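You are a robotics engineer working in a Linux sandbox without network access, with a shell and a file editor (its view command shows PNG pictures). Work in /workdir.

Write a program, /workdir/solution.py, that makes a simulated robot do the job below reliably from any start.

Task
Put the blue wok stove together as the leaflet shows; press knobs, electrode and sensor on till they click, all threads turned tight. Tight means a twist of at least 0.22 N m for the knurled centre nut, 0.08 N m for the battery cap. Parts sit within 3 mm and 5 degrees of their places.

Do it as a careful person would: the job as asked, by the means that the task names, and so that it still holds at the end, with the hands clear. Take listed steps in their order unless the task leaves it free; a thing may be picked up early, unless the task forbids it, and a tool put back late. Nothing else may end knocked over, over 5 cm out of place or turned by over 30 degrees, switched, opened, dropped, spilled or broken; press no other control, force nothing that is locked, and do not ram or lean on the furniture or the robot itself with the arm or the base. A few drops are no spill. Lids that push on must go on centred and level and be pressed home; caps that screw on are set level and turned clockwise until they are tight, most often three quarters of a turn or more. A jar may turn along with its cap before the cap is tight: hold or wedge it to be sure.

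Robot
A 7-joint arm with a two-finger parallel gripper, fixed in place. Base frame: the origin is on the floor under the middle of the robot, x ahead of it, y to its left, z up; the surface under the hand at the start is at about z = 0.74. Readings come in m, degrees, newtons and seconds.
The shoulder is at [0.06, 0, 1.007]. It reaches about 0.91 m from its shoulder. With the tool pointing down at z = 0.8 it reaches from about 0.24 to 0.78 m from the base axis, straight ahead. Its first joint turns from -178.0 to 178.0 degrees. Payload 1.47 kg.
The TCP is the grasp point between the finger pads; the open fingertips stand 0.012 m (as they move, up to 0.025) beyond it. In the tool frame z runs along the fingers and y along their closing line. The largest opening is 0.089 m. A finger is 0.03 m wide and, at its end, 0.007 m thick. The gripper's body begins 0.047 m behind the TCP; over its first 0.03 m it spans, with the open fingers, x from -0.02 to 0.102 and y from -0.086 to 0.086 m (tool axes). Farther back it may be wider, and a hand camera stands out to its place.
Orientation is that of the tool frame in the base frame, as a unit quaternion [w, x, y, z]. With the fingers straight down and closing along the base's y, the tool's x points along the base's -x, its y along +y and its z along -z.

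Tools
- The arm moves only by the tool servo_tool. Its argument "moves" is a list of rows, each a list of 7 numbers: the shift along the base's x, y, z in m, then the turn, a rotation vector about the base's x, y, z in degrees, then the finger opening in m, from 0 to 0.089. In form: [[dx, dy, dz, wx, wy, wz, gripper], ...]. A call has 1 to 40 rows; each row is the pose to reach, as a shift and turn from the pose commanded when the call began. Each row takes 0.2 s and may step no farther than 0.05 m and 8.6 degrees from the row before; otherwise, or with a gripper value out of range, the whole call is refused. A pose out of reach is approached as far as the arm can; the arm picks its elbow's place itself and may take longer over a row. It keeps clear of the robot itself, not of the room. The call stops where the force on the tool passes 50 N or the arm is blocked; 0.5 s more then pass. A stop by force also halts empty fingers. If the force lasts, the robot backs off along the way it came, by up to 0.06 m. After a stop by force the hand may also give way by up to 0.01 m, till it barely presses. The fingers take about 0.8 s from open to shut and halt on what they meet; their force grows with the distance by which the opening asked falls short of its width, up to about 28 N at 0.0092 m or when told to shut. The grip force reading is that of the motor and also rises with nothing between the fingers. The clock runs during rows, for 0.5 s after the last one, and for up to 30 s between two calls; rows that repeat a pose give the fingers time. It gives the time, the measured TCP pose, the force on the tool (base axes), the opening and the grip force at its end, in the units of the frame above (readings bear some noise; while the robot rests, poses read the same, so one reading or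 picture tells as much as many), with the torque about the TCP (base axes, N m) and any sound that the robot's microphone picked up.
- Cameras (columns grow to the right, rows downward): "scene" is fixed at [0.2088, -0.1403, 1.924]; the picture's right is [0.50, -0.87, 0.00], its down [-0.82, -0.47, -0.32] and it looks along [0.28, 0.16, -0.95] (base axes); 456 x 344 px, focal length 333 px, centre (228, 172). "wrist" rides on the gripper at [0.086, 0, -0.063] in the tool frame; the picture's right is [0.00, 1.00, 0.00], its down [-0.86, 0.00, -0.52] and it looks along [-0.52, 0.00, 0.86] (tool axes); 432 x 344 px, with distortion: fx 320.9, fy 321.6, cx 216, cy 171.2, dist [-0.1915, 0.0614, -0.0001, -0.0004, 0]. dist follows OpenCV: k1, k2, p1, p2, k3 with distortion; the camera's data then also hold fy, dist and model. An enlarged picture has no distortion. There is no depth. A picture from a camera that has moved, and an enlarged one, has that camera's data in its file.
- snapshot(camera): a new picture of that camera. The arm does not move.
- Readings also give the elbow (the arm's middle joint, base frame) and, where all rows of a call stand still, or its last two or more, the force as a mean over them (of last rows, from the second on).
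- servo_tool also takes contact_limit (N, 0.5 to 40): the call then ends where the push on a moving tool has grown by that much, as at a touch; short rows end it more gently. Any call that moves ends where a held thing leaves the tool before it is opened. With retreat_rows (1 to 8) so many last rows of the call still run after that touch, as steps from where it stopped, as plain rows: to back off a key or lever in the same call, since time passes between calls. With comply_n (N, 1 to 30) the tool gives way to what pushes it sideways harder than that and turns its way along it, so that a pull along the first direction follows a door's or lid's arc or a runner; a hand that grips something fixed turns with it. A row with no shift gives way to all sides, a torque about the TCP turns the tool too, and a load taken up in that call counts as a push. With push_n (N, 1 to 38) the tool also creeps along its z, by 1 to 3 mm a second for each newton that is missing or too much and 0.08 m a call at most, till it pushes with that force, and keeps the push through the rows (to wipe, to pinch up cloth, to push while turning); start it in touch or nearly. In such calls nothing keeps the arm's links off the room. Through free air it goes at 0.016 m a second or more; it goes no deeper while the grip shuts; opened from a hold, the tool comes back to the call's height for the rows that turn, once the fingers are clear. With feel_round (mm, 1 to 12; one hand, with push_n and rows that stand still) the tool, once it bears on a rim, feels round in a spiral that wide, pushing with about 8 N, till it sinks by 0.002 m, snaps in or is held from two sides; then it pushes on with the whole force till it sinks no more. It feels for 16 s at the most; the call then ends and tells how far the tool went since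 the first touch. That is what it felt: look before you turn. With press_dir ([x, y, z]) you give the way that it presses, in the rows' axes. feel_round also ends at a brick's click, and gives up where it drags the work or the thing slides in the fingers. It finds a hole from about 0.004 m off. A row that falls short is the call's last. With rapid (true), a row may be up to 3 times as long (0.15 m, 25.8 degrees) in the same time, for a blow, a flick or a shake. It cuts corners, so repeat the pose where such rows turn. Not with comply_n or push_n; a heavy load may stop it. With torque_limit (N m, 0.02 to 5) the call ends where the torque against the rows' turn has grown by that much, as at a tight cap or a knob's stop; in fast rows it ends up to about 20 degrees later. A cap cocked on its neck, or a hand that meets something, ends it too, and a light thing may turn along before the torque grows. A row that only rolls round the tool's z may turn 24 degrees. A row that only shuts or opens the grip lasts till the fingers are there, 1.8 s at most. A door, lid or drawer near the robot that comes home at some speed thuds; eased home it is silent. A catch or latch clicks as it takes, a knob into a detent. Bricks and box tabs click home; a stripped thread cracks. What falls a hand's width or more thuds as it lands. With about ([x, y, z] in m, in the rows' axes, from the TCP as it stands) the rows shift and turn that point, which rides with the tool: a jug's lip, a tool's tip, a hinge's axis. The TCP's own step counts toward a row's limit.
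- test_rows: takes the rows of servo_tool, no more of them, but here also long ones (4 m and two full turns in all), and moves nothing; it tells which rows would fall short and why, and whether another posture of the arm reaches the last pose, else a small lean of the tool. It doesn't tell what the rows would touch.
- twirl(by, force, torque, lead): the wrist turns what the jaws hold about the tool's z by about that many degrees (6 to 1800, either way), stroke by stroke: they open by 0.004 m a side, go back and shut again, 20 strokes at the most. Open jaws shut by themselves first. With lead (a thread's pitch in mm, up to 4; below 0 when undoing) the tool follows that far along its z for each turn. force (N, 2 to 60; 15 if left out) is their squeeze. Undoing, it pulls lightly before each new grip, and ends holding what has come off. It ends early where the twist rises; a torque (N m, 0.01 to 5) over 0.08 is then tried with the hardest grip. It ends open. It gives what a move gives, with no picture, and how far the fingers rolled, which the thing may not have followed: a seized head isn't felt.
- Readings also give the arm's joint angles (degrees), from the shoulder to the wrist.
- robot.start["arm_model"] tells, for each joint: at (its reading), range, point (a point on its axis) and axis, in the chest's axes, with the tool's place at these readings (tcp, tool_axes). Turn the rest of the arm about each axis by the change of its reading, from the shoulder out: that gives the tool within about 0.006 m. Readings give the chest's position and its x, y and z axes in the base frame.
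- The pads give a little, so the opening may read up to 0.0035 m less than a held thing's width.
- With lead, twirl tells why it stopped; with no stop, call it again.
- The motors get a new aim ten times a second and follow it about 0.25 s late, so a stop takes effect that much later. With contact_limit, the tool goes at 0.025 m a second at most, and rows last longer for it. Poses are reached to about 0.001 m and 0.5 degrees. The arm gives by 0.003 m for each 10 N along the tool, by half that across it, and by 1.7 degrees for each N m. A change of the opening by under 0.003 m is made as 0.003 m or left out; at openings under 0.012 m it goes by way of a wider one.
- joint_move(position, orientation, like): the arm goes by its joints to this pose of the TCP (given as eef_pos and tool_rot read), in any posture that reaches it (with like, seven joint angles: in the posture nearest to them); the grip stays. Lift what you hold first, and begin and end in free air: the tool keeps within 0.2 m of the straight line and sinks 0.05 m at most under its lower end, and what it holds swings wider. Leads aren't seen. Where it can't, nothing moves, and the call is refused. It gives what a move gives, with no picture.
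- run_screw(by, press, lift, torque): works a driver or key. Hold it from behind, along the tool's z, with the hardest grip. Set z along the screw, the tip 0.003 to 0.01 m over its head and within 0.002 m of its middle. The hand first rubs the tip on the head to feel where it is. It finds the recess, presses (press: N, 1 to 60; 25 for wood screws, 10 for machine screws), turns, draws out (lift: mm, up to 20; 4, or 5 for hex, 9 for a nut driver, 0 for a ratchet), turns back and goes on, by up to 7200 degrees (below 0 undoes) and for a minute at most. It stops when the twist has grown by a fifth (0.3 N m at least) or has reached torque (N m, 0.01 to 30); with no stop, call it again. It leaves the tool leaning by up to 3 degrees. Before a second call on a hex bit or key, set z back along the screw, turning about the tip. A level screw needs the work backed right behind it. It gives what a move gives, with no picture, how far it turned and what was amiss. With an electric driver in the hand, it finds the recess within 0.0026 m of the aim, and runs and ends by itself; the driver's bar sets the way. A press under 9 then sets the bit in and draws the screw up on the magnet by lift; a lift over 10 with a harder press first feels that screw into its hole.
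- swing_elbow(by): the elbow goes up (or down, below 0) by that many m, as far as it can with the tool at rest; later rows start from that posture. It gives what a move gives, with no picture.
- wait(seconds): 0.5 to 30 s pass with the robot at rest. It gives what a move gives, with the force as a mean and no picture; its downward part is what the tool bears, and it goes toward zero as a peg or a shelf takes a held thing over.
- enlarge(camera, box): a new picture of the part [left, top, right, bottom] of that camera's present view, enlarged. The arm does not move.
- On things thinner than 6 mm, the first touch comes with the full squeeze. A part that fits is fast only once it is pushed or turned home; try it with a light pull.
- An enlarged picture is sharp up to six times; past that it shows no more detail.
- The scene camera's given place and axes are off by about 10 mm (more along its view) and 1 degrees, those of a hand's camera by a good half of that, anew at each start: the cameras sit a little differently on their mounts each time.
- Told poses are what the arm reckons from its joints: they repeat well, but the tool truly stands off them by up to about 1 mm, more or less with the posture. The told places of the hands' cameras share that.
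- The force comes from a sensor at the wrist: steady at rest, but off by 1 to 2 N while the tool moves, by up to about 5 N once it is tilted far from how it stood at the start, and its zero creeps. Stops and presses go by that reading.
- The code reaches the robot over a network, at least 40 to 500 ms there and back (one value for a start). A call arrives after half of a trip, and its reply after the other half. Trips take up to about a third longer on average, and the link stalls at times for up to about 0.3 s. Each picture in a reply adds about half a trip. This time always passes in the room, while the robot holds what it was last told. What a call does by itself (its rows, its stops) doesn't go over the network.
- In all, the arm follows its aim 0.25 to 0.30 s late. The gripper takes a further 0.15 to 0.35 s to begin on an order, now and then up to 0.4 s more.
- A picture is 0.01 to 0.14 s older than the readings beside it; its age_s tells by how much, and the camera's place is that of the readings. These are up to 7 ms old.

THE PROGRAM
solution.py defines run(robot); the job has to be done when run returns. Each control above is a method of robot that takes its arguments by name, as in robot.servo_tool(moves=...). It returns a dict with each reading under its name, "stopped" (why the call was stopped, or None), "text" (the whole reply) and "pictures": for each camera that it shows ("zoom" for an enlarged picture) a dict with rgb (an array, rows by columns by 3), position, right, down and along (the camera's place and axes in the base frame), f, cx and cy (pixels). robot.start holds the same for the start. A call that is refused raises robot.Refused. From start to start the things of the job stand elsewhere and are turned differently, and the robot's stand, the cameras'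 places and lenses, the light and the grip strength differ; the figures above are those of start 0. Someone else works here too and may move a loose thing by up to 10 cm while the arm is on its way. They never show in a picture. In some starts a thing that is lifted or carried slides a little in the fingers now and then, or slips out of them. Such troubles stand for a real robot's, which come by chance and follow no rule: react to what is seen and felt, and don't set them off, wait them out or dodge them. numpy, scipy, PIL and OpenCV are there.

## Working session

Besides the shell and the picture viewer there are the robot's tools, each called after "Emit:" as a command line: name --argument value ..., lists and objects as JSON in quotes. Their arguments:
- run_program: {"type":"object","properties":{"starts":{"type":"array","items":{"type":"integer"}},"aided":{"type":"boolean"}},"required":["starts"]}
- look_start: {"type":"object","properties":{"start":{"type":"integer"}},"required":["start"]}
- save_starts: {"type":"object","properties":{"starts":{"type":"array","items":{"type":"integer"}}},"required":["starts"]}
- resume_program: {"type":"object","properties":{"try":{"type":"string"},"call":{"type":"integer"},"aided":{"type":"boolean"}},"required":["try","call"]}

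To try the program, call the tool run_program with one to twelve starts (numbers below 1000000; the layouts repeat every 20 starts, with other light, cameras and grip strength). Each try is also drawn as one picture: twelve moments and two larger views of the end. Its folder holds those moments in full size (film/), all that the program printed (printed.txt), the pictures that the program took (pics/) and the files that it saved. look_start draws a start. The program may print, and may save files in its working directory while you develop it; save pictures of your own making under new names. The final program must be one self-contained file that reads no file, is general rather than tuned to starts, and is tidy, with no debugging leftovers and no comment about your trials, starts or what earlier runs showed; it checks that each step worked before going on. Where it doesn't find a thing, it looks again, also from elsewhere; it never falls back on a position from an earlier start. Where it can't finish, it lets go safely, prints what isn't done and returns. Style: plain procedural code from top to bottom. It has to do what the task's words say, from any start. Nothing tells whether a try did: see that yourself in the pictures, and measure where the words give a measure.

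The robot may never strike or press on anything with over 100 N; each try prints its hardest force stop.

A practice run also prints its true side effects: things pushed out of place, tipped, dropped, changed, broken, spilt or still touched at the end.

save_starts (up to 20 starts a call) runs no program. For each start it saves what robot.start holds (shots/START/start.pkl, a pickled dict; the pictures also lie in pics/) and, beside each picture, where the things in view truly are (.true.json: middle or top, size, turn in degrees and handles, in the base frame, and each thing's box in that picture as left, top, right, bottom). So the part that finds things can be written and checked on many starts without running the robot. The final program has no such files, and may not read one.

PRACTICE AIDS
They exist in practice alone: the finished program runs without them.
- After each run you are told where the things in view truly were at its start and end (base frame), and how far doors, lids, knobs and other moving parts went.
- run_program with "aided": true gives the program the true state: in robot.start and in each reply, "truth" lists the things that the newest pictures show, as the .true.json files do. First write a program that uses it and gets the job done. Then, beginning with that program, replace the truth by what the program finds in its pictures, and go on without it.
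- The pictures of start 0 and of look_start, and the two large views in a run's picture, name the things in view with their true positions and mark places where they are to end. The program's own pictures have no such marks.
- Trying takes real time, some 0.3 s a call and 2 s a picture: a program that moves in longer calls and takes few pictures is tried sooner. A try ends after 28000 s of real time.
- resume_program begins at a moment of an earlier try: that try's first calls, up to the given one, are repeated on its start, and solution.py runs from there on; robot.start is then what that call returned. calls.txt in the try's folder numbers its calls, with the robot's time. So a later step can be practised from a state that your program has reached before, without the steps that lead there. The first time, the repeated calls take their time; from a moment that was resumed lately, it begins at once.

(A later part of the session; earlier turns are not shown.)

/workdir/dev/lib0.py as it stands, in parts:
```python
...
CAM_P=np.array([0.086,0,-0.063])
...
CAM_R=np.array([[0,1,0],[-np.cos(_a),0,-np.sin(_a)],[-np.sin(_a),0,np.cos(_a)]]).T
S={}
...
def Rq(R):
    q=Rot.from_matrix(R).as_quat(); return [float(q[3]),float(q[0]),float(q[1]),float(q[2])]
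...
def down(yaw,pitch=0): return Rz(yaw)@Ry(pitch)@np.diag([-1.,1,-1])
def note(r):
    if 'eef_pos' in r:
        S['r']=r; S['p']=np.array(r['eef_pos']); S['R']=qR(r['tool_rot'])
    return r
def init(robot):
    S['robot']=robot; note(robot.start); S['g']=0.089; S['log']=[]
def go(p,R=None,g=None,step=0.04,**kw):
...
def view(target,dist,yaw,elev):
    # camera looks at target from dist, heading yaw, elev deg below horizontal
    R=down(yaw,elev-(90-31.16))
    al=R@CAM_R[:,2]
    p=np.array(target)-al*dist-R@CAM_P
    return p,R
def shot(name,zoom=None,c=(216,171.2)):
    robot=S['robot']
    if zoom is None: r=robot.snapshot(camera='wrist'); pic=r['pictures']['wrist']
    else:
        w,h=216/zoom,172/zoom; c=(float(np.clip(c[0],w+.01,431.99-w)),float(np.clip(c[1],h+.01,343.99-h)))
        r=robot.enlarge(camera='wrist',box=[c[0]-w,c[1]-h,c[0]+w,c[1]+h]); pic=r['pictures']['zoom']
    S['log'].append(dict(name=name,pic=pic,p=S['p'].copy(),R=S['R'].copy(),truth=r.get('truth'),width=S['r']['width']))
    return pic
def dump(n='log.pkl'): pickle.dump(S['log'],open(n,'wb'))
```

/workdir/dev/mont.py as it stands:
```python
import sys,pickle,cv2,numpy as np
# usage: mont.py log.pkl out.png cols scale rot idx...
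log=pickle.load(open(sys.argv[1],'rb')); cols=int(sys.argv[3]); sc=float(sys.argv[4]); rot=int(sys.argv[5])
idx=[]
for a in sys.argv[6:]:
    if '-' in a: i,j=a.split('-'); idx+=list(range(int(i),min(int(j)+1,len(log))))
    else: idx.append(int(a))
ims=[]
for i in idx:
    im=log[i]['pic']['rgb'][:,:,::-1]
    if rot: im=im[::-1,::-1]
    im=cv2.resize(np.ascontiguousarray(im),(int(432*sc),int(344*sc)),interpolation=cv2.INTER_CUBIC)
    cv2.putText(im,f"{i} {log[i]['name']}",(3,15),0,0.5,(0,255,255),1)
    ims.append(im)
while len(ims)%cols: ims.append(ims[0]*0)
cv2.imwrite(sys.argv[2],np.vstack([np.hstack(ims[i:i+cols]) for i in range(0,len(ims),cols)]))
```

View /workdir/tmp/a.png

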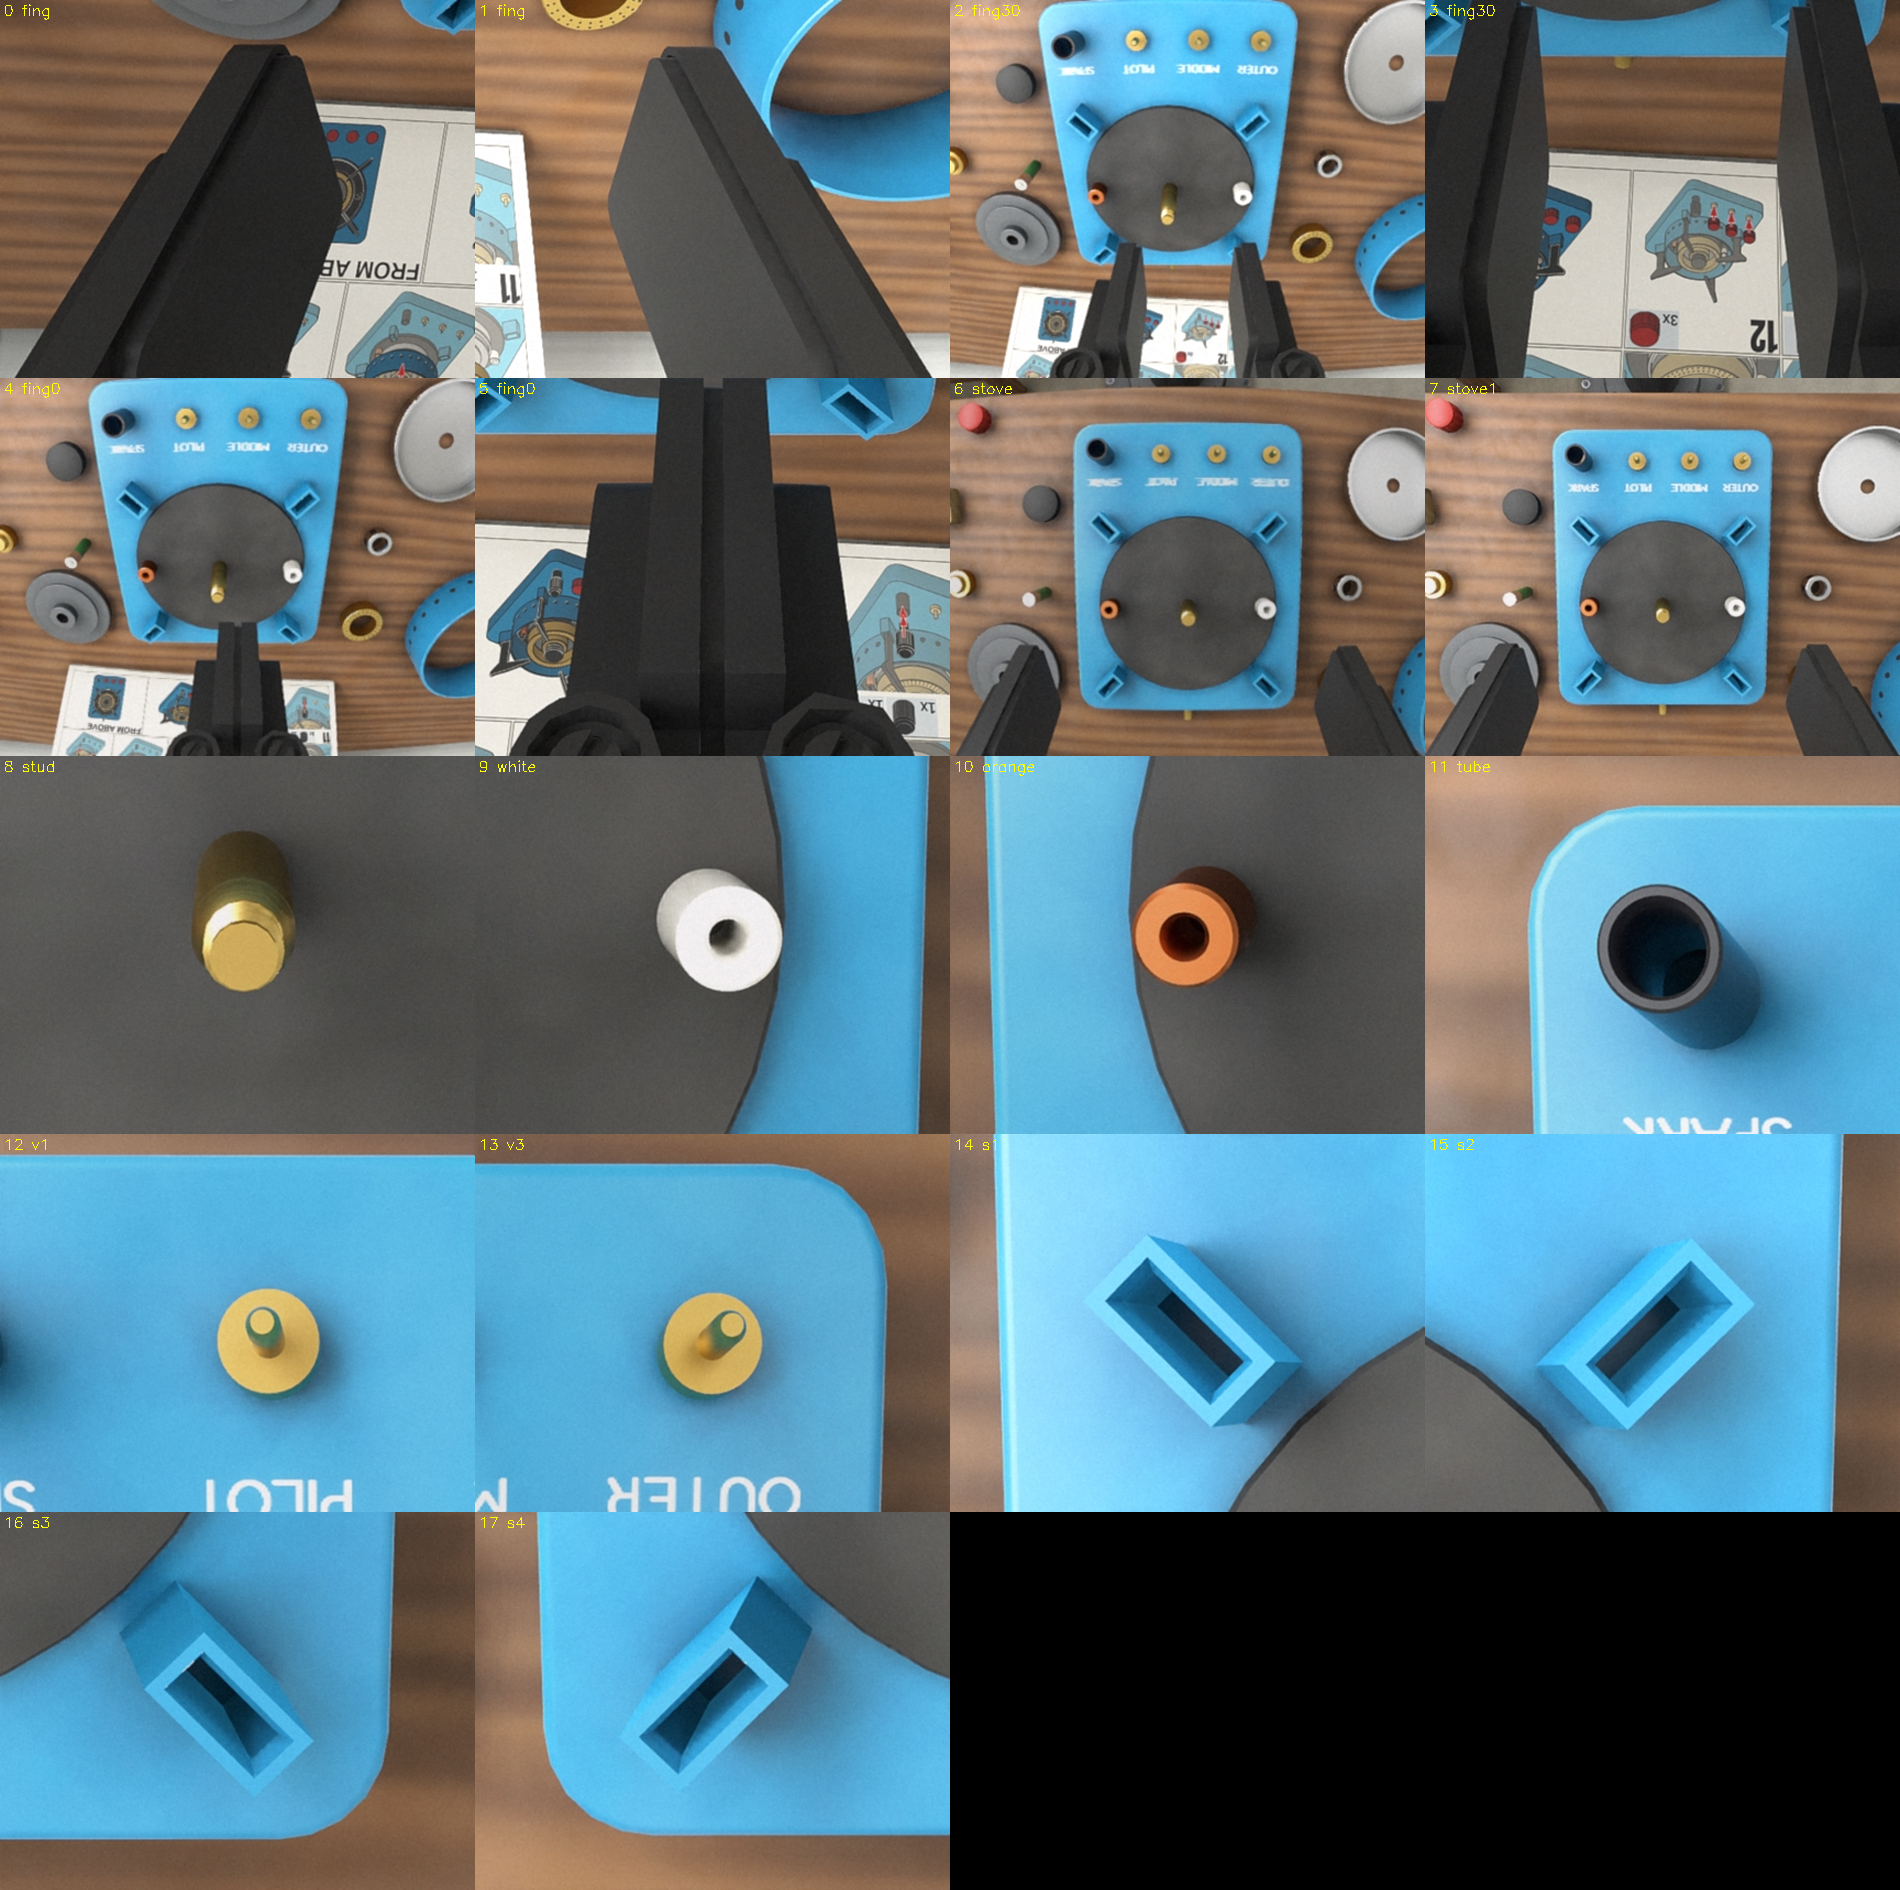

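View /workdir/tmp/b.png

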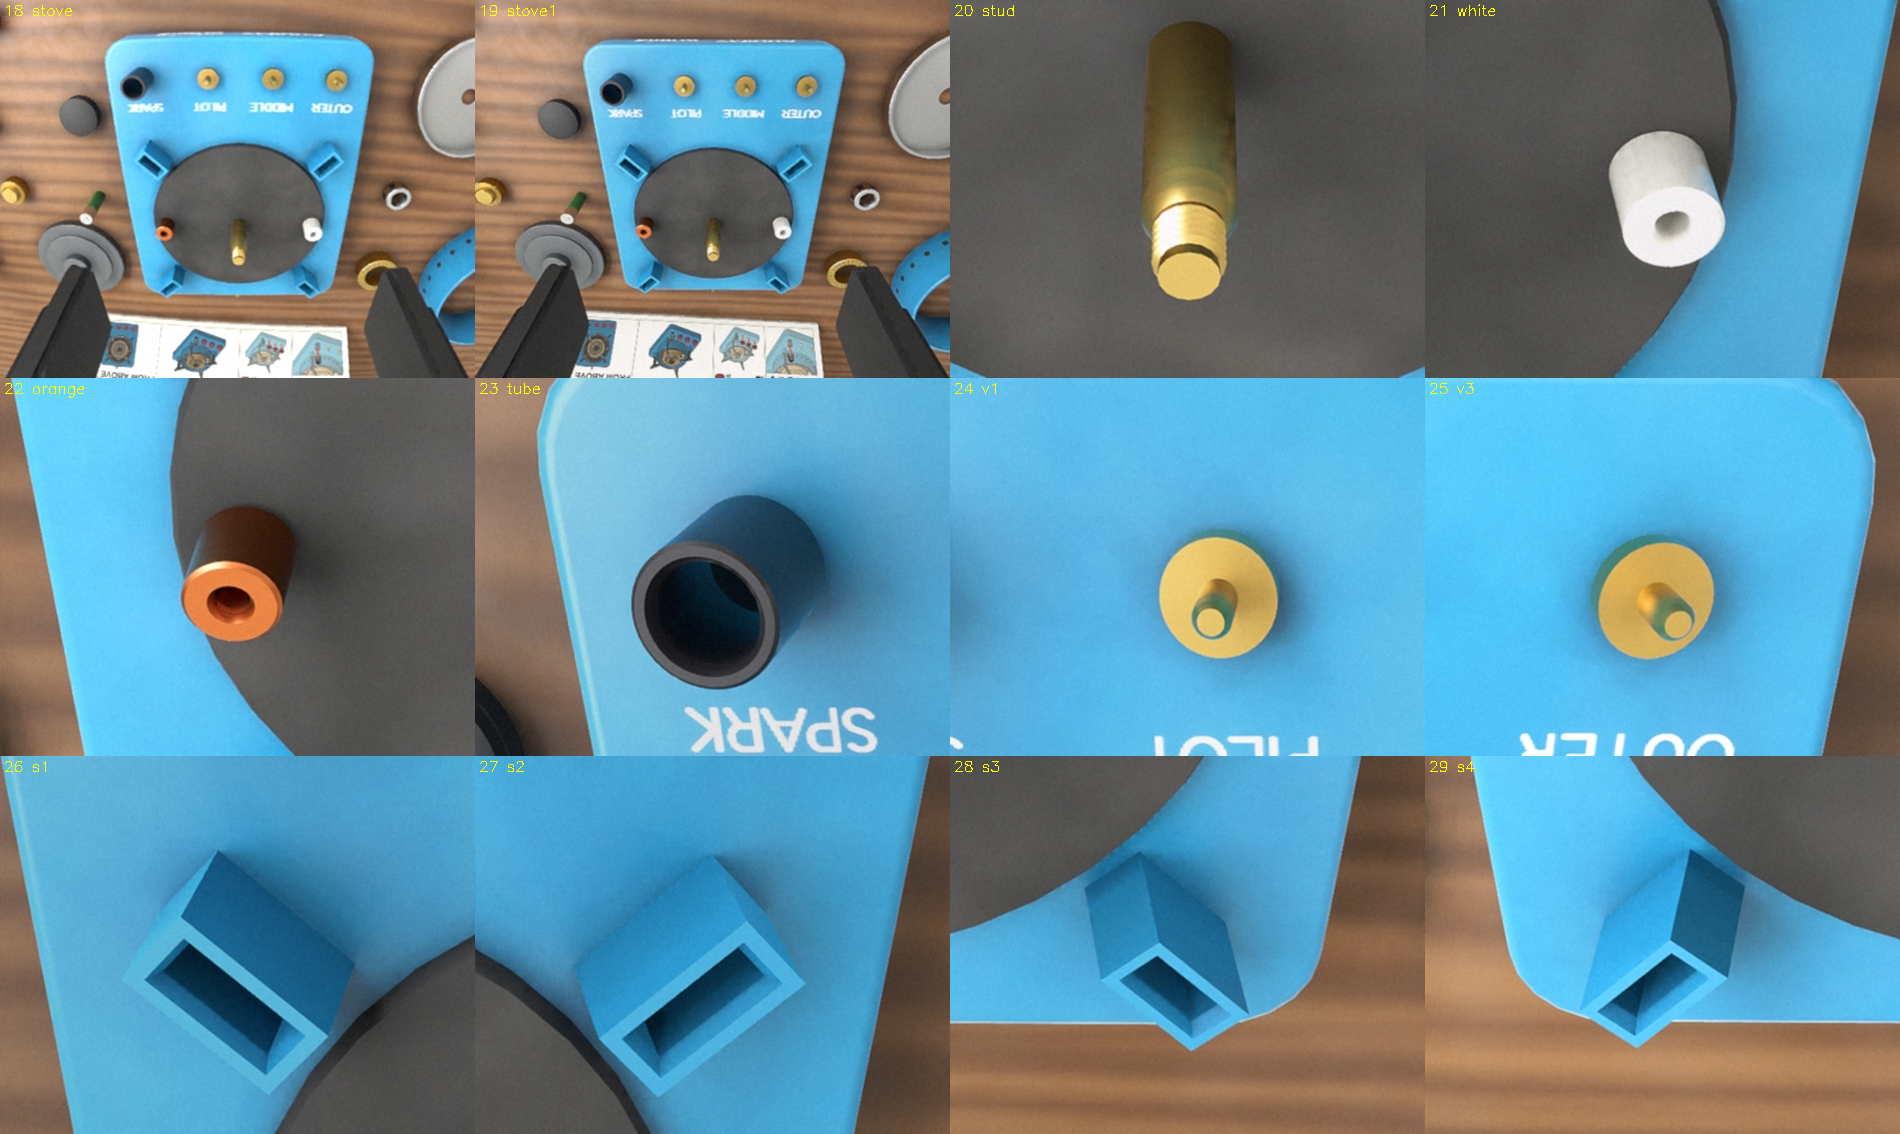

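```bash
cd /workdir; cat >> dev/lib0.py <<'E'
def wrap(a): return (a+180)%360-180
def azim(p): return np.degrees(np.arctan2(p[1],p[0]-0.06))
def jgo(p,R):
    robot=S['robot']
    w=np.array(p)-0.247*R[:,2]
    az=azim(w); yaw=np.degrees(np.arctan2(-R[0,1],R[1,1]))
    like=[float(az),10.,0.,90.,0.,70.,float(np.clip(wrap(az+180-yaw),-174,174))]
    try: r=note(robot.joint_move(position=[float(x) for x in p],orientation=Rq(R),like=like))
    except robot.Refused as e:
        print('refused',e); return None
    print('jgo',np.round(p,4),'err',np.round((S['p']-p)*1000,1),np.round(Rot.from_matrix(R@S['R'].T).as_rotvec(degrees=True),2),r['stopped'],r['joint angles'],r['ft_force'],r['clock'])
    return r
def proj(P):
    R=S['R']@CAM_R; c=S['p']+S['R']@CAM_P; v=R.T@(np.array(P)-c)
    x=v[:2]/v[2]; r2=x@x; x=x*(1-0.1915*r2+0.0614*r2*r2)
    return (216+320.9*x[0],171.2+321.6*x[1])
E
cat dev/lib0.py > solution.py; cat >> solution.py <<'E'
def run(robot):
    init(robot)
    go([0.45,0.05,1.05],down(0))
    c=np.array([0.52,0.03,0.78])
    F={'stud':(0.565,0.03,0.82),'white':(0.565,0.108,0.79),'orange':(0.565,-0.048,0.79),'tube':(0.405,-0.055,0.80),'v1':(0.405,0.0,0.785),'v2':(0.405,0.06,0.785),'v3':(0.405,0.115,0.785),'s1':(0.48,-0.05,0.79),'s2':(0.48,0.115,0.79),'s3':(0.645,0.115,0.79),'s4':(0.645,-0.05,0.79)}
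    for yaw,el,d in [(-40,58.84,0.36),(-110,58.84,0.36),(-180,58.84,0.33),(110,58.84,0.36),(40,58.84,0.36),(90,30,0.36)]:
        if not jgo(*view(c,d,yaw,el)): continue
        shot('stove1',1.05)
        for k,P in F.items(): shot(k,6,proj(P))
    dump()
E
```

```text
(no output)
```

Emit:
run_program --starts '[0]'

```text
start 0: the program ran to its end; ended at 55 s after 79 calls; force stops 0; side effects: none; picture: runs/006_start0/film.png
truly, at the start (base frame, m): wok stove body middle [0.534, 0.03, 0.792], turned -90.0 degrees; drip pan middle [0.425, 0.277, 0.749], turned -9.0 degrees; air collar middle [0.546, 0.216, 0.749], turned -117.0 degrees; burner body middle [0.652, -0.185, 0.754], turned -91.0 degrees; large flame ring middle [0.417, 0.441, 0.753], turned 102.0 degrees; small flame ring middle [0.668, 0.218, 0.75], turned -83.0 degrees; burner cap middle [0.45, -0.138, 0.748], turned 16.0 degrees; wind shield middle [0.689, 0.395, 0.77], turned 23.0 degrees; igniter battery middle [0.553, -0.138, 0.765], turned -33.0 degrees; pan support middle [0.644, -0.34, 0.803], turned -15.0 degrees; pan support middle [0.635, -0.375, 0.803], turned -15.0 degrees; pan support middle [0.625, -0.409, 0.803], turned -15.0 degrees; pan support middle [0.616, -0.444, 0.803], turned -15.0 degrees; knurled centre nut middle [0.543, -0.247, 0.75], turned -177.0 degrees; battery cap middle [0.523, -0.339, 0.757], turned 107.0 degrees; valve knob middle [0.346, -0.223, 0.751], turned 158.0 degrees
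truly, at the end (base frame, m): wok stove body middle [0.534, 0.03, 0.792], turned -90.0 degrees; drip pan middle [0.425, 0.277, 0.749], turned -9.0 degrees; air collar middle [0.546, 0.216, 0.749], turned -117.0 degrees; burner body middle [0.652, -0.185, 0.754], turned -91.0 degrees; large flame ring middle [0.417, 0.441, 0.753], turned 102.0 degrees; small flame ring middle [0.668, 0.218, 0.75], turned -83.0 degrees; burner cap middle [0.45, -0.138, 0.748], turned 16.0 degrees; wind shield middle [0.689, 0.395, 0.77], turned 23.0 degrees; igniter battery middle [0.553, -0.138, 0.765], turned -33.0 degrees; pan support middle [0.616, -0.444, 0.803], turned -15.0 degrees; valve knob middle [0.452, -0.453, 0.751], turned 56.0 degrees; valve knob middle [0.374, -0.352, 0.751], turned 134.0 degrees; slotted block middle [0.625, -0.391, 0.757], turned -105.0 degrees; leaflet middle [0.878, -0.014, 0.873], turned -94.0 degrees
go [0.45 0.05 1.05] err [0.1 0.1 0.3] [-0.11  0.11 -0.11] None [77.5, -34.3, -54.0, 119.0, -27.2, 83.5, -148.0] [-0.2, 0.3, -0.1]
jgo [0.4432 0.0945 1.0251] err [0.1 0.2 0. ] [ 0.08  0.22 -0.01] None [24.9, -16.5, -9.7, 124.1, -3.1, 72.1, -123.4] [-0.1, 0.2, 0.4] 3.5
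jgo [0.5543 0.1242 1.0251] err [-0.2  0.3  0.4] [-0.09 -0.07 -0.21] None [20.9, 6.1, -7.2, 100.0, 0.9, 74.0, -56.7] [-0.2, -0.2, -0.2] 12.3
jgo [0.6048 0.03   0.9994] err [-0.3 -0.6  0.4] [-0.    0.23  0.  ] None [3.3, 13.3, -0.3, 94.9, 0.1, 71.5, 3.1] [-0.1, 0.2, -0.1] 21.0
jgo [ 0.5543 -0.0642  1.0251] err [0.  0.1 0.3] [-0.09  0.07  0.05] None [1.2, 3.8, -9.0, 102.9, 0.7, 73.3, 62.1] [0.0, 0.1, 0.2] 30.0
jgo [ 0.4432 -0.0345  1.0251] err [-0.1 -0.3 -0.3] [-0.11 -0.04  0.23] None [-18.3, -18.4, 11.4, 125.6, 3.8, 72.6, 131.6] [-0.1, 0.0, 0.0] 38.8
jgo [ 0.52   -0.176   0.9463] err [ 0.4 -0.4  0.1] [-0.16 -0.1  -0.28] None [-44.6, 17.3, 14.3, 100.3, 20.8, 79.3, 52.5] [0.2, 0.2, -0.2] 48.1
```

```bash
cd /workdir; cat dev/lib0.py > solution.py; cat >> solution.py <<'E'
def run(robot):
    init(robot)
    go([0.45,0.05,1.05],down(0))
    P={'pan':((0.425,0.277,0.749),.132),'collar':((0.546,0.216,0.749),.03),'large':((0.417,0.441,0.753),.122),'small':((0.668,0.218,0.75),.056),'shield':((0.689,0.395,0.77),.195),
     'burner':((0.652,-0.185,0.754),.122),'cap':((0.45,-0.138,0.748),.042),'batt':((0.553,-0.138,0.765),.05),'nut':((0.543,-0.247,0.75),.034),'bcap':((0.523,-0.339,0.757),.04),
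     'knob':((0.346,-0.223,0.751),.034),'rack':((0.63,-0.39,0.80),.17),'sup':((0.616,-0.444,0.803),.11),'holder':((0.43,-0.295,0.765),.15)}
    def snap(keys):
        shot('all',1.05)
        for k in keys:
            p,s=P[k]; d=np.linalg.norm(S['p']+S['R']@CAM_P-p)
            shot(k,float(np.clip(344*d/321/(s*1.5),1.05,6)),proj(p))
    L=['pan','collar','large','small','shield']; Rr=['burner','cap','batt','nut','bcap','knob','rack','sup','holder']
    for yaw,el,d in [(100,85,0.38),(100,58.84,0.38),(-40,58.84,0.38),(-40,25,0.40)]:
        if jgo(*view((0.53,0.32,0.75),d,yaw,el)): snap(L)
    jgo([0.45,0.0,1.1],down(-90))
    for yaw,el,d in [(-90,85,0.38),(-90,58.84,0.38),(-160,58.84,0.38),(60,58.84,0.38),(-60,28,0.42)]:
        if jgo(*view((0.5,-0.28,0.75),d,yaw,el)): snap(Rr)
    if jgo(*view((0.616,-0.444,0.803),0.3,75,35)): snap(['sup','rack'])
    dump()
E
```

```text
(no output)
```

Emit:
run_program --starts '[0]' --aided true

```text
start 0: the program ran to its end; ended at 75 s after 86 calls; force stops 0; side effects: none; picture: runs/007_start0/film.png
truly, at the start (base frame, m): wok stove body middle [0.534, 0.03, 0.792], turned -90.0 degrees; drip pan middle [0.425, 0.277, 0.749], turned -9.0 degrees; air collar middle [0.546, 0.216, 0.749], turned -117.0 degrees; burner body middle [0.652, -0.185, 0.754], turned -91.0 degrees; large flame ring middle [0.417, 0.441, 0.753], turned 102.0 degrees; small flame ring middle [0.668, 0.218, 0.75], turned -83.0 degrees; burner cap middle [0.45, -0.138, 0.748], turned 16.0 degrees; wind shield middle [0.689, 0.395, 0.77], turned 23.0 degrees; igniter battery middle [0.553, -0.138, 0.765], turned -33.0 degrees; pan support middle [0.644, -0.34, 0.803], turned -15.0 degrees; pan support middle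 [0.635, -0.375, 0.803], turned -15.0 degrees; pan support middle [0.625, -0.409, 0.803], turned -15.0 degrees; pan support middle [0.616, -0.444, 0.803], turned -15.0 degrees; knurled centre nut middle [0.543, -0.247, 0.75], turned -177.0 degrees; battery cap middle [0.523, -0.339, 0.757], turned 107.0 degrees; valve knob middle [0.346, -0.223, 0.751], turned 158.0 degrees
truly, at the end (base frame, m): wok stove body middle [0.534, 0.03, 0.792], turned -90.0 degrees; drip pan middle [0.425, 0.277, 0.749], turned -9.0 degrees; air collar middle [0.546, 0.216, 0.749], turned -117.0 degrees; burner body middle [0.652, -0.185, 0.754], turned -91.0 degrees; large flame ring middle [0.417, 0.441, 0.753], turned 102.0 degrees; small flame ring middle [0.668, 0.218, 0.75], turned -83.0 degrees; burner cap middle [0.45, -0.138, 0.748], turned 16.0 degrees; wind shield middle [0.689, 0.395, 0.77], turned 23.0 degrees; igniter battery middle [0.553, -0.138, 0.765], turned -33.0 degrees; pan support middle [0.644, -0.34, 0.803], turned -15.0 degrees; pan support middle [0.635, -0.375, 0.803], turned -15.0 degrees; pan support middle [0.625, -0.409, 0.803], turned -15.0 degrees; pan support middle [0.616, -0.444, 0.803], turned -15.0 degrees; knurled centre nut middle [0.543, -0.247, 0.75], turned -177.0 degrees; spark electrode middle [0.45, -0.269, 0.776], turned -86.0 degrees; flame sensor middle [0.454, -0.319, 0.776], turned -86.0 degrees
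go [0.45 0.05 1.05] err [0.3 0.  0.1] [-0.11  0.11 -0.11] None [77.5, -34.2, -54.1, 119.0, -27.2, 83.4, -148.1] [-0.4, 0.3, -0.2]
jgo [0.5272 0.336  1.0341] err [ 0.3  0.4 -0.1] [ 0.01  0.05 -0.17] None [55.8, 35.7, -18.3, 59.2, -12.3, 99.6, 118.6] [-0.3, 0.1, 0.1] 7.6
jgo [0.5492 0.2111 1.0122] err [-0.3  0.   0.1] [0.   0.   0.02] None [27.4, 10.8, -4.5, 96.3, 0.9, 73.0, 102.8] [-0.1, -0.2, -0.2] 12.6
jgo [0.4453 0.3911 1.0122] err [-0.1 -0.4 -0.1] [ 0.11 -0.04 -0.01] None [43.8, 14.2, 1.9, 91.7, -0.6, 74.2, -94.2] [0.1, 0.2, -0.2] 20.9
jgo [0.3339 0.4846 0.9146] err [ 0.5 -0.4 -0.1] [ 0.07  0.03 -0.01] None [79.8, 29.0, -9.0, 90.0, -27.7, 76.4, -58.4] [-0.1, 0.1, 0.0] 26.0
jgo [0.45 0.   1.1 ] err [-0.4 -0.2  0. ] [-0.16 -0.   -0.32] None [0.9, -16.9, -0.9, 112.4, 0.0, 84.5, -90.2] [0.0, 0.1, 0.0] 31.9
jgo [ 0.5    -0.2963  1.0341] err [0.4 1.4 0. ] [ 0.09 -0.04 -0.18] None [-43.5, 25.9, 0.9, 71.8, 18.7, 100.1, -132.4] [0.1, 0.2, 0.0] 34.7
jgo [ 0.5    -0.1694  1.0122] err [ 0.  -0.1  0.2] [-0.08  0.24 -0.16] None [-26.8, -1.2, 5.6, 110.8, 0.3, 70.2, -111.4] [-0.1, 0.2, -0.3] 42.7
jgo [ 0.604  -0.2422  1.0122] err [0.  0.5 0.2] [ 0.13 -0.09 -0.04] None [-23.4, 24.2, -0.7, 77.4, 0.1, 78.3, -44.1] [0.4, 0.0, -0.1] 50.6
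jgo [ 0.4447 -0.3758  1.0122] err [0.1 0.  0. ] [-0.06  0.1   0.25] None [-37.7, 11.8, -7.5, 95.0, 1.7, 73.2, 74.7] [0.0, 0.2, -0.2] 59.5
jgo [ 0.3676 -0.0508  0.9372] err [0.2 0.4 0.3] [-0.11  0.02 -0.03] None [34.3, -44.3, -23.7, 160.6, -53.0, 64.3, -78.5] [-0.2, 0.0, -0.2] 68.8
refused it found no way there; nothing moved
```

```bash
cd /workdir; python3 dev/mont.py runs/007_start0/log.pkl tmp/a.png 5 0.9 1 1-5 7-11 19-23; python3 dev/mont.py runs/007_start0/log.pkl tmp/b.png 5 0.9 1 35-43 55-63 65-73
```

```text
(no output)
```

View /workdir/tmp/a.png

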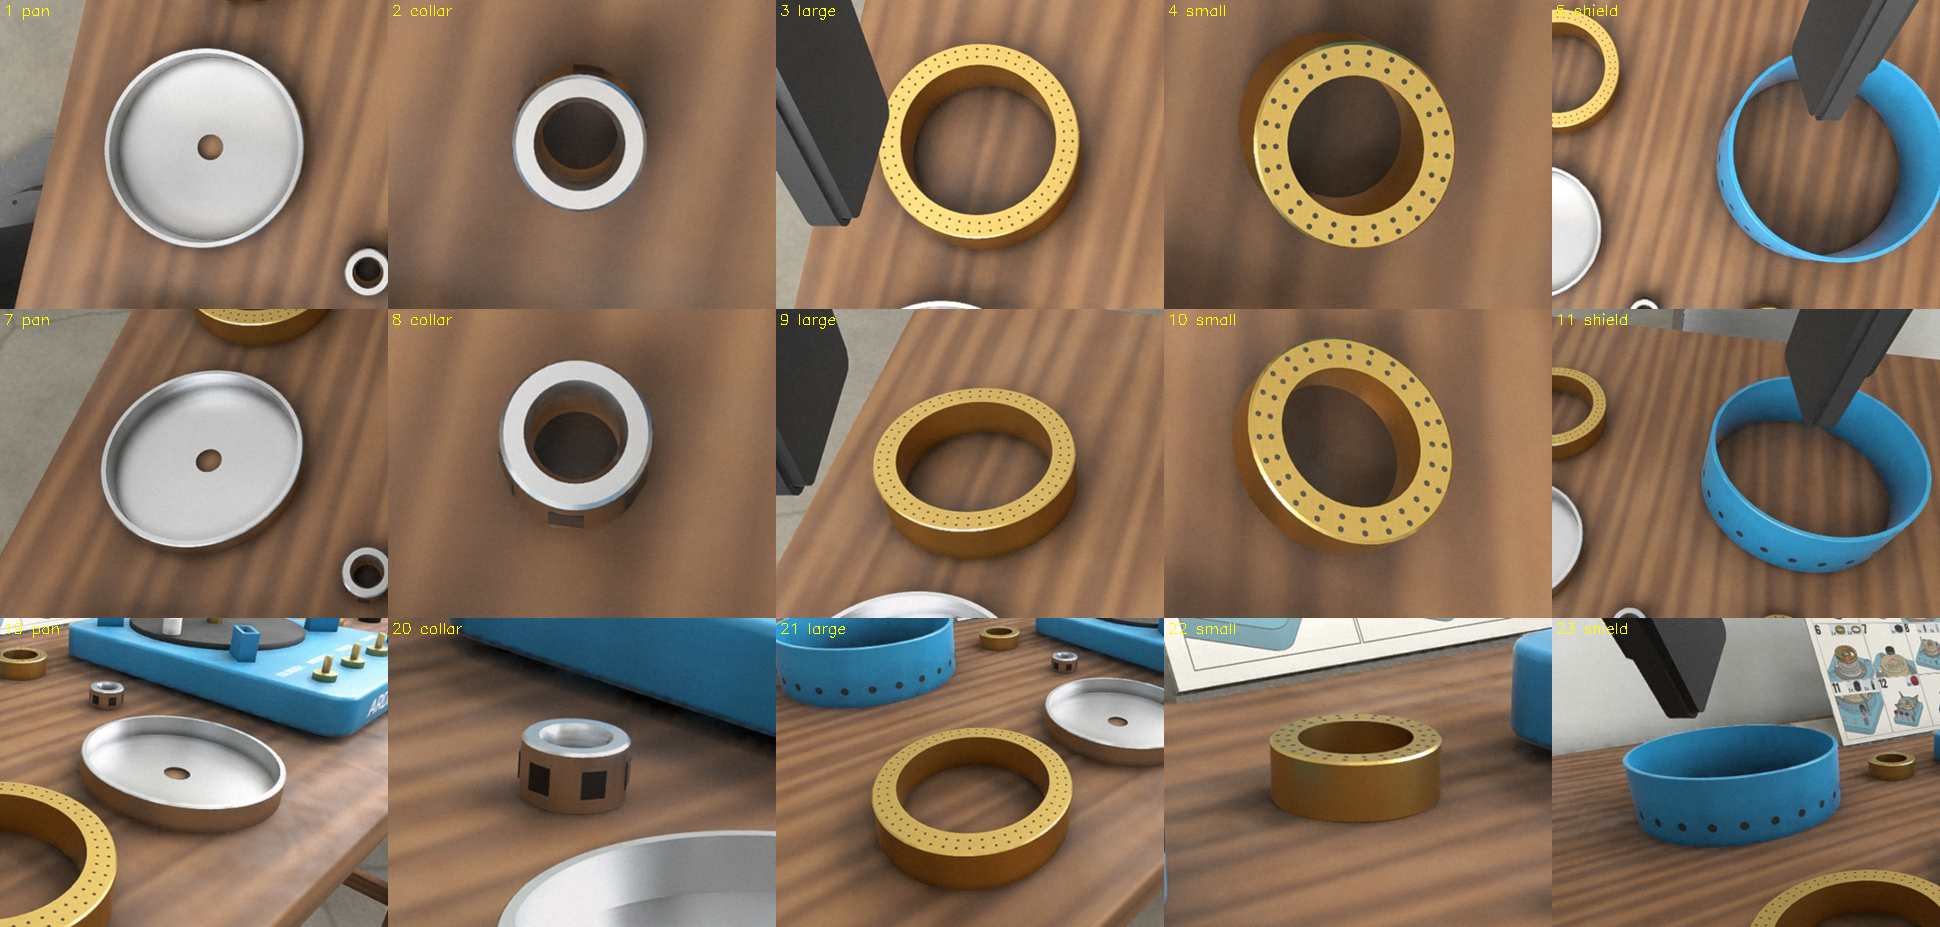

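View /workdir/tmp/b.png

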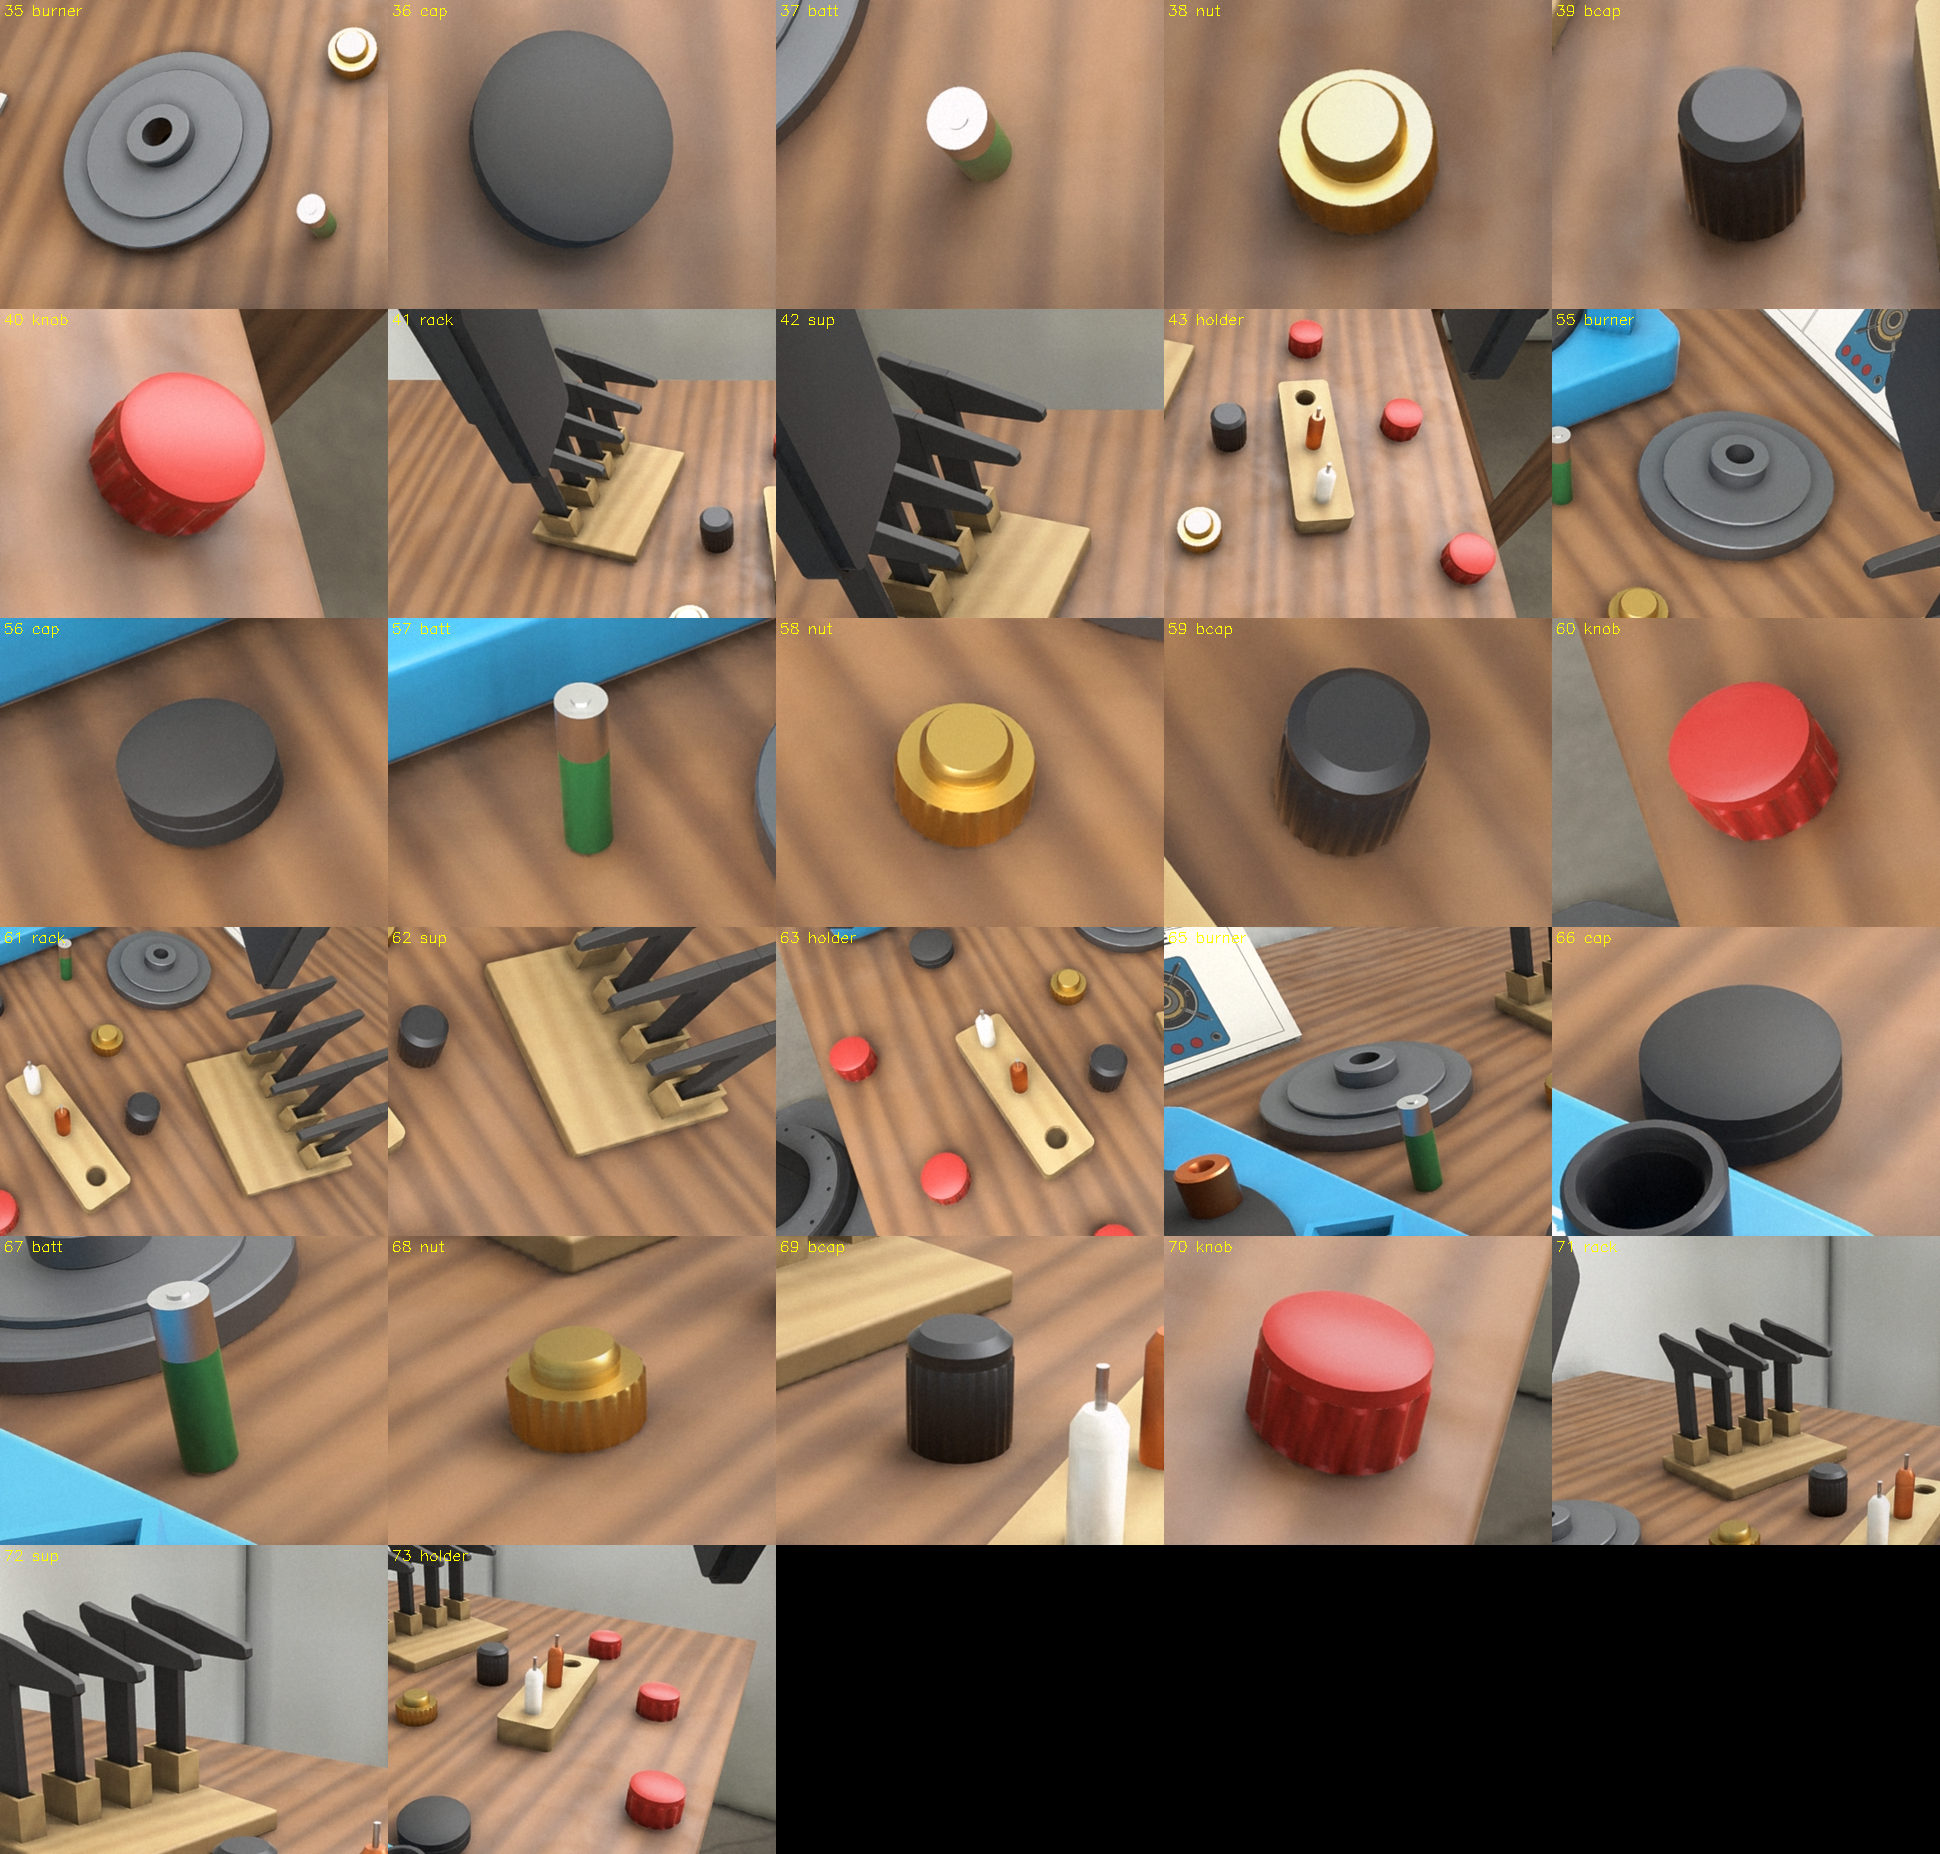

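```bash
cd /workdir; cat > dev/m1.py <<'E'
import pickle,numpy as np,cv2
from scipy.spatial.transform import Rotation as Rot
np.set_printoptions(precision=5,suppress=True,linewidth=150)
def qR(q): return Rot.from_quat([q[1],q[2],q[3],q[0]]).as_matrix()
for s in range(0,20,2):
    d=pickle.load(open(f'shots/{s}/start.pkl','rb')); w=d['pictures']['wrist']
    R=np.array(d['arm_model']['tool_axes']).T
    C=np.array([w['right'],w['down'],w['along']]).T
    print(R.T@(w['position']-d['eef_pos']),(R.T@C).T.ravel())
log=pickle.load(open('runs/005_start0/log.pkl','rb'))
def rect(pic,z,x0,x1,y0,y1,res):
    X,Y=np.meshgrid(np.arange(x1,x0,-res),np.arange(y1,y0,-res),indexing='ij')
    P=np.stack([X,Y,X*0+z],-1)-pic['position']
    u=pic['f']*(P@pic['right'])/(P@pic['along'])+pic['cx']; v=pic['f']*(P@pic['down'])/(P@pic['along'])+pic['cy']
    return cv2.remap(pic['rgb'],u.astype('f4'),v.astype('f4'),cv2.INTER_CUBIC)
im=rect(log[7]['pic'],0.78,0.35,0.72,-0.11,0.17,0.0004)
cv2.imwrite('tmp/a.png',im[:,:,::-1])
for i in (7,8,19): print({k:v for k,v in log[i]['pic'].items() if k!='rgb'},log[i]['pic']['rgb'].shape)
E
python3 dev/m1.py
```

```text
[ 0.08709 -0.00107 -0.06402] [-0.0007   1.      -0.0001  -0.8558  -0.00063 -0.51723 -0.51723 -0.00031  0.8558 ]
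[ 0.0862  -0.00069 -0.06376] [ 0.0006   1.      -0.0008  -0.85577  0.00008 -0.51737 -0.51737  0.00097  0.85578]
[ 0.08539  0.00042 -0.06378] [ 0.       1.00001 -0.0003  -0.85588 -0.00008 -0.517   -0.517    0.00037  0.85588]
[ 0.08579 -0.00058 -0.06341] [-0.0003   1.      -0.0008  -0.85645 -0.00073 -0.51601 -0.51601  0.00058  0.85645]
[ 0.08644 -0.00095 -0.06375] [-0.0009   1.      -0.0019  -0.85609 -0.00169 -0.51681 -0.51681  0.00124  0.85609]
[ 0.08557 -0.00049 -0.06364] [-0.0007   1.       0.0009  -0.85596 -0.00012 -0.51697 -0.51697 -0.00112  0.85596]
[ 0.08598  0.00079 -0.06393] [ 0.0001   1.      -0.0011  -0.85566 -0.00048 -0.51774 -0.51774  0.00104  0.85566]
[ 0.08573 -0.00061 -0.06357] [-0.0005   1.      -0.0011  -0.85599 -0.001   -0.51694 -0.51694  0.00069  0.85599]
[ 0.08691 -0.00017 -0.06378] [-0.0006   1.      -0.0001  -0.857   -0.00063 -0.51527 -0.51527 -0.00019  0.857  ]
[ 0.08573 -0.00017 -0.06387] [ 0.0008   1.       0.0005  -0.85569  0.00099 -0.51744 -0.51744  0.00006  0.85569]
{'position': array([0.4873, 0.0284, 1.1401]), 'right': array([0.0026, 1.    , 0.0047]), 'down': array([ 0.9961, -0.003 ,  0.0888]), 'along': array([ 0.0888,  0.0044, -0.9961]), 'f': 296.2, 'cx': 215.6, 'cy': 171.3, 'age_s': 0.104} (343, 432, 3)
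{'position': array([0.4873, 0.0284, 1.1401]), 'right': array([0.0027, 1.    , 0.0047]), 'down': array([ 0.9961, -0.003 ,  0.0888]), 'along': array([ 0.0888,  0.0045, -0.9961]), 'f': 1892.4, 'cx': 218.6, 'cy': -109.5, 'age_s': 0.1} (343, 432, 3)
{'position': array([0.3327, 0.0297, 1.0887]), 'right': array([ 0.0002,  1.    , -0.003 ]), 'down': array([0.8555, 0.0014, 0.5178]), 'along': array([ 0.5178, -0.0026, -0.8555]), 'f': 296.2, 'cx': 215.6, 'cy': 171.3, 'age_s': 0.111} (343, 432, 3)
```

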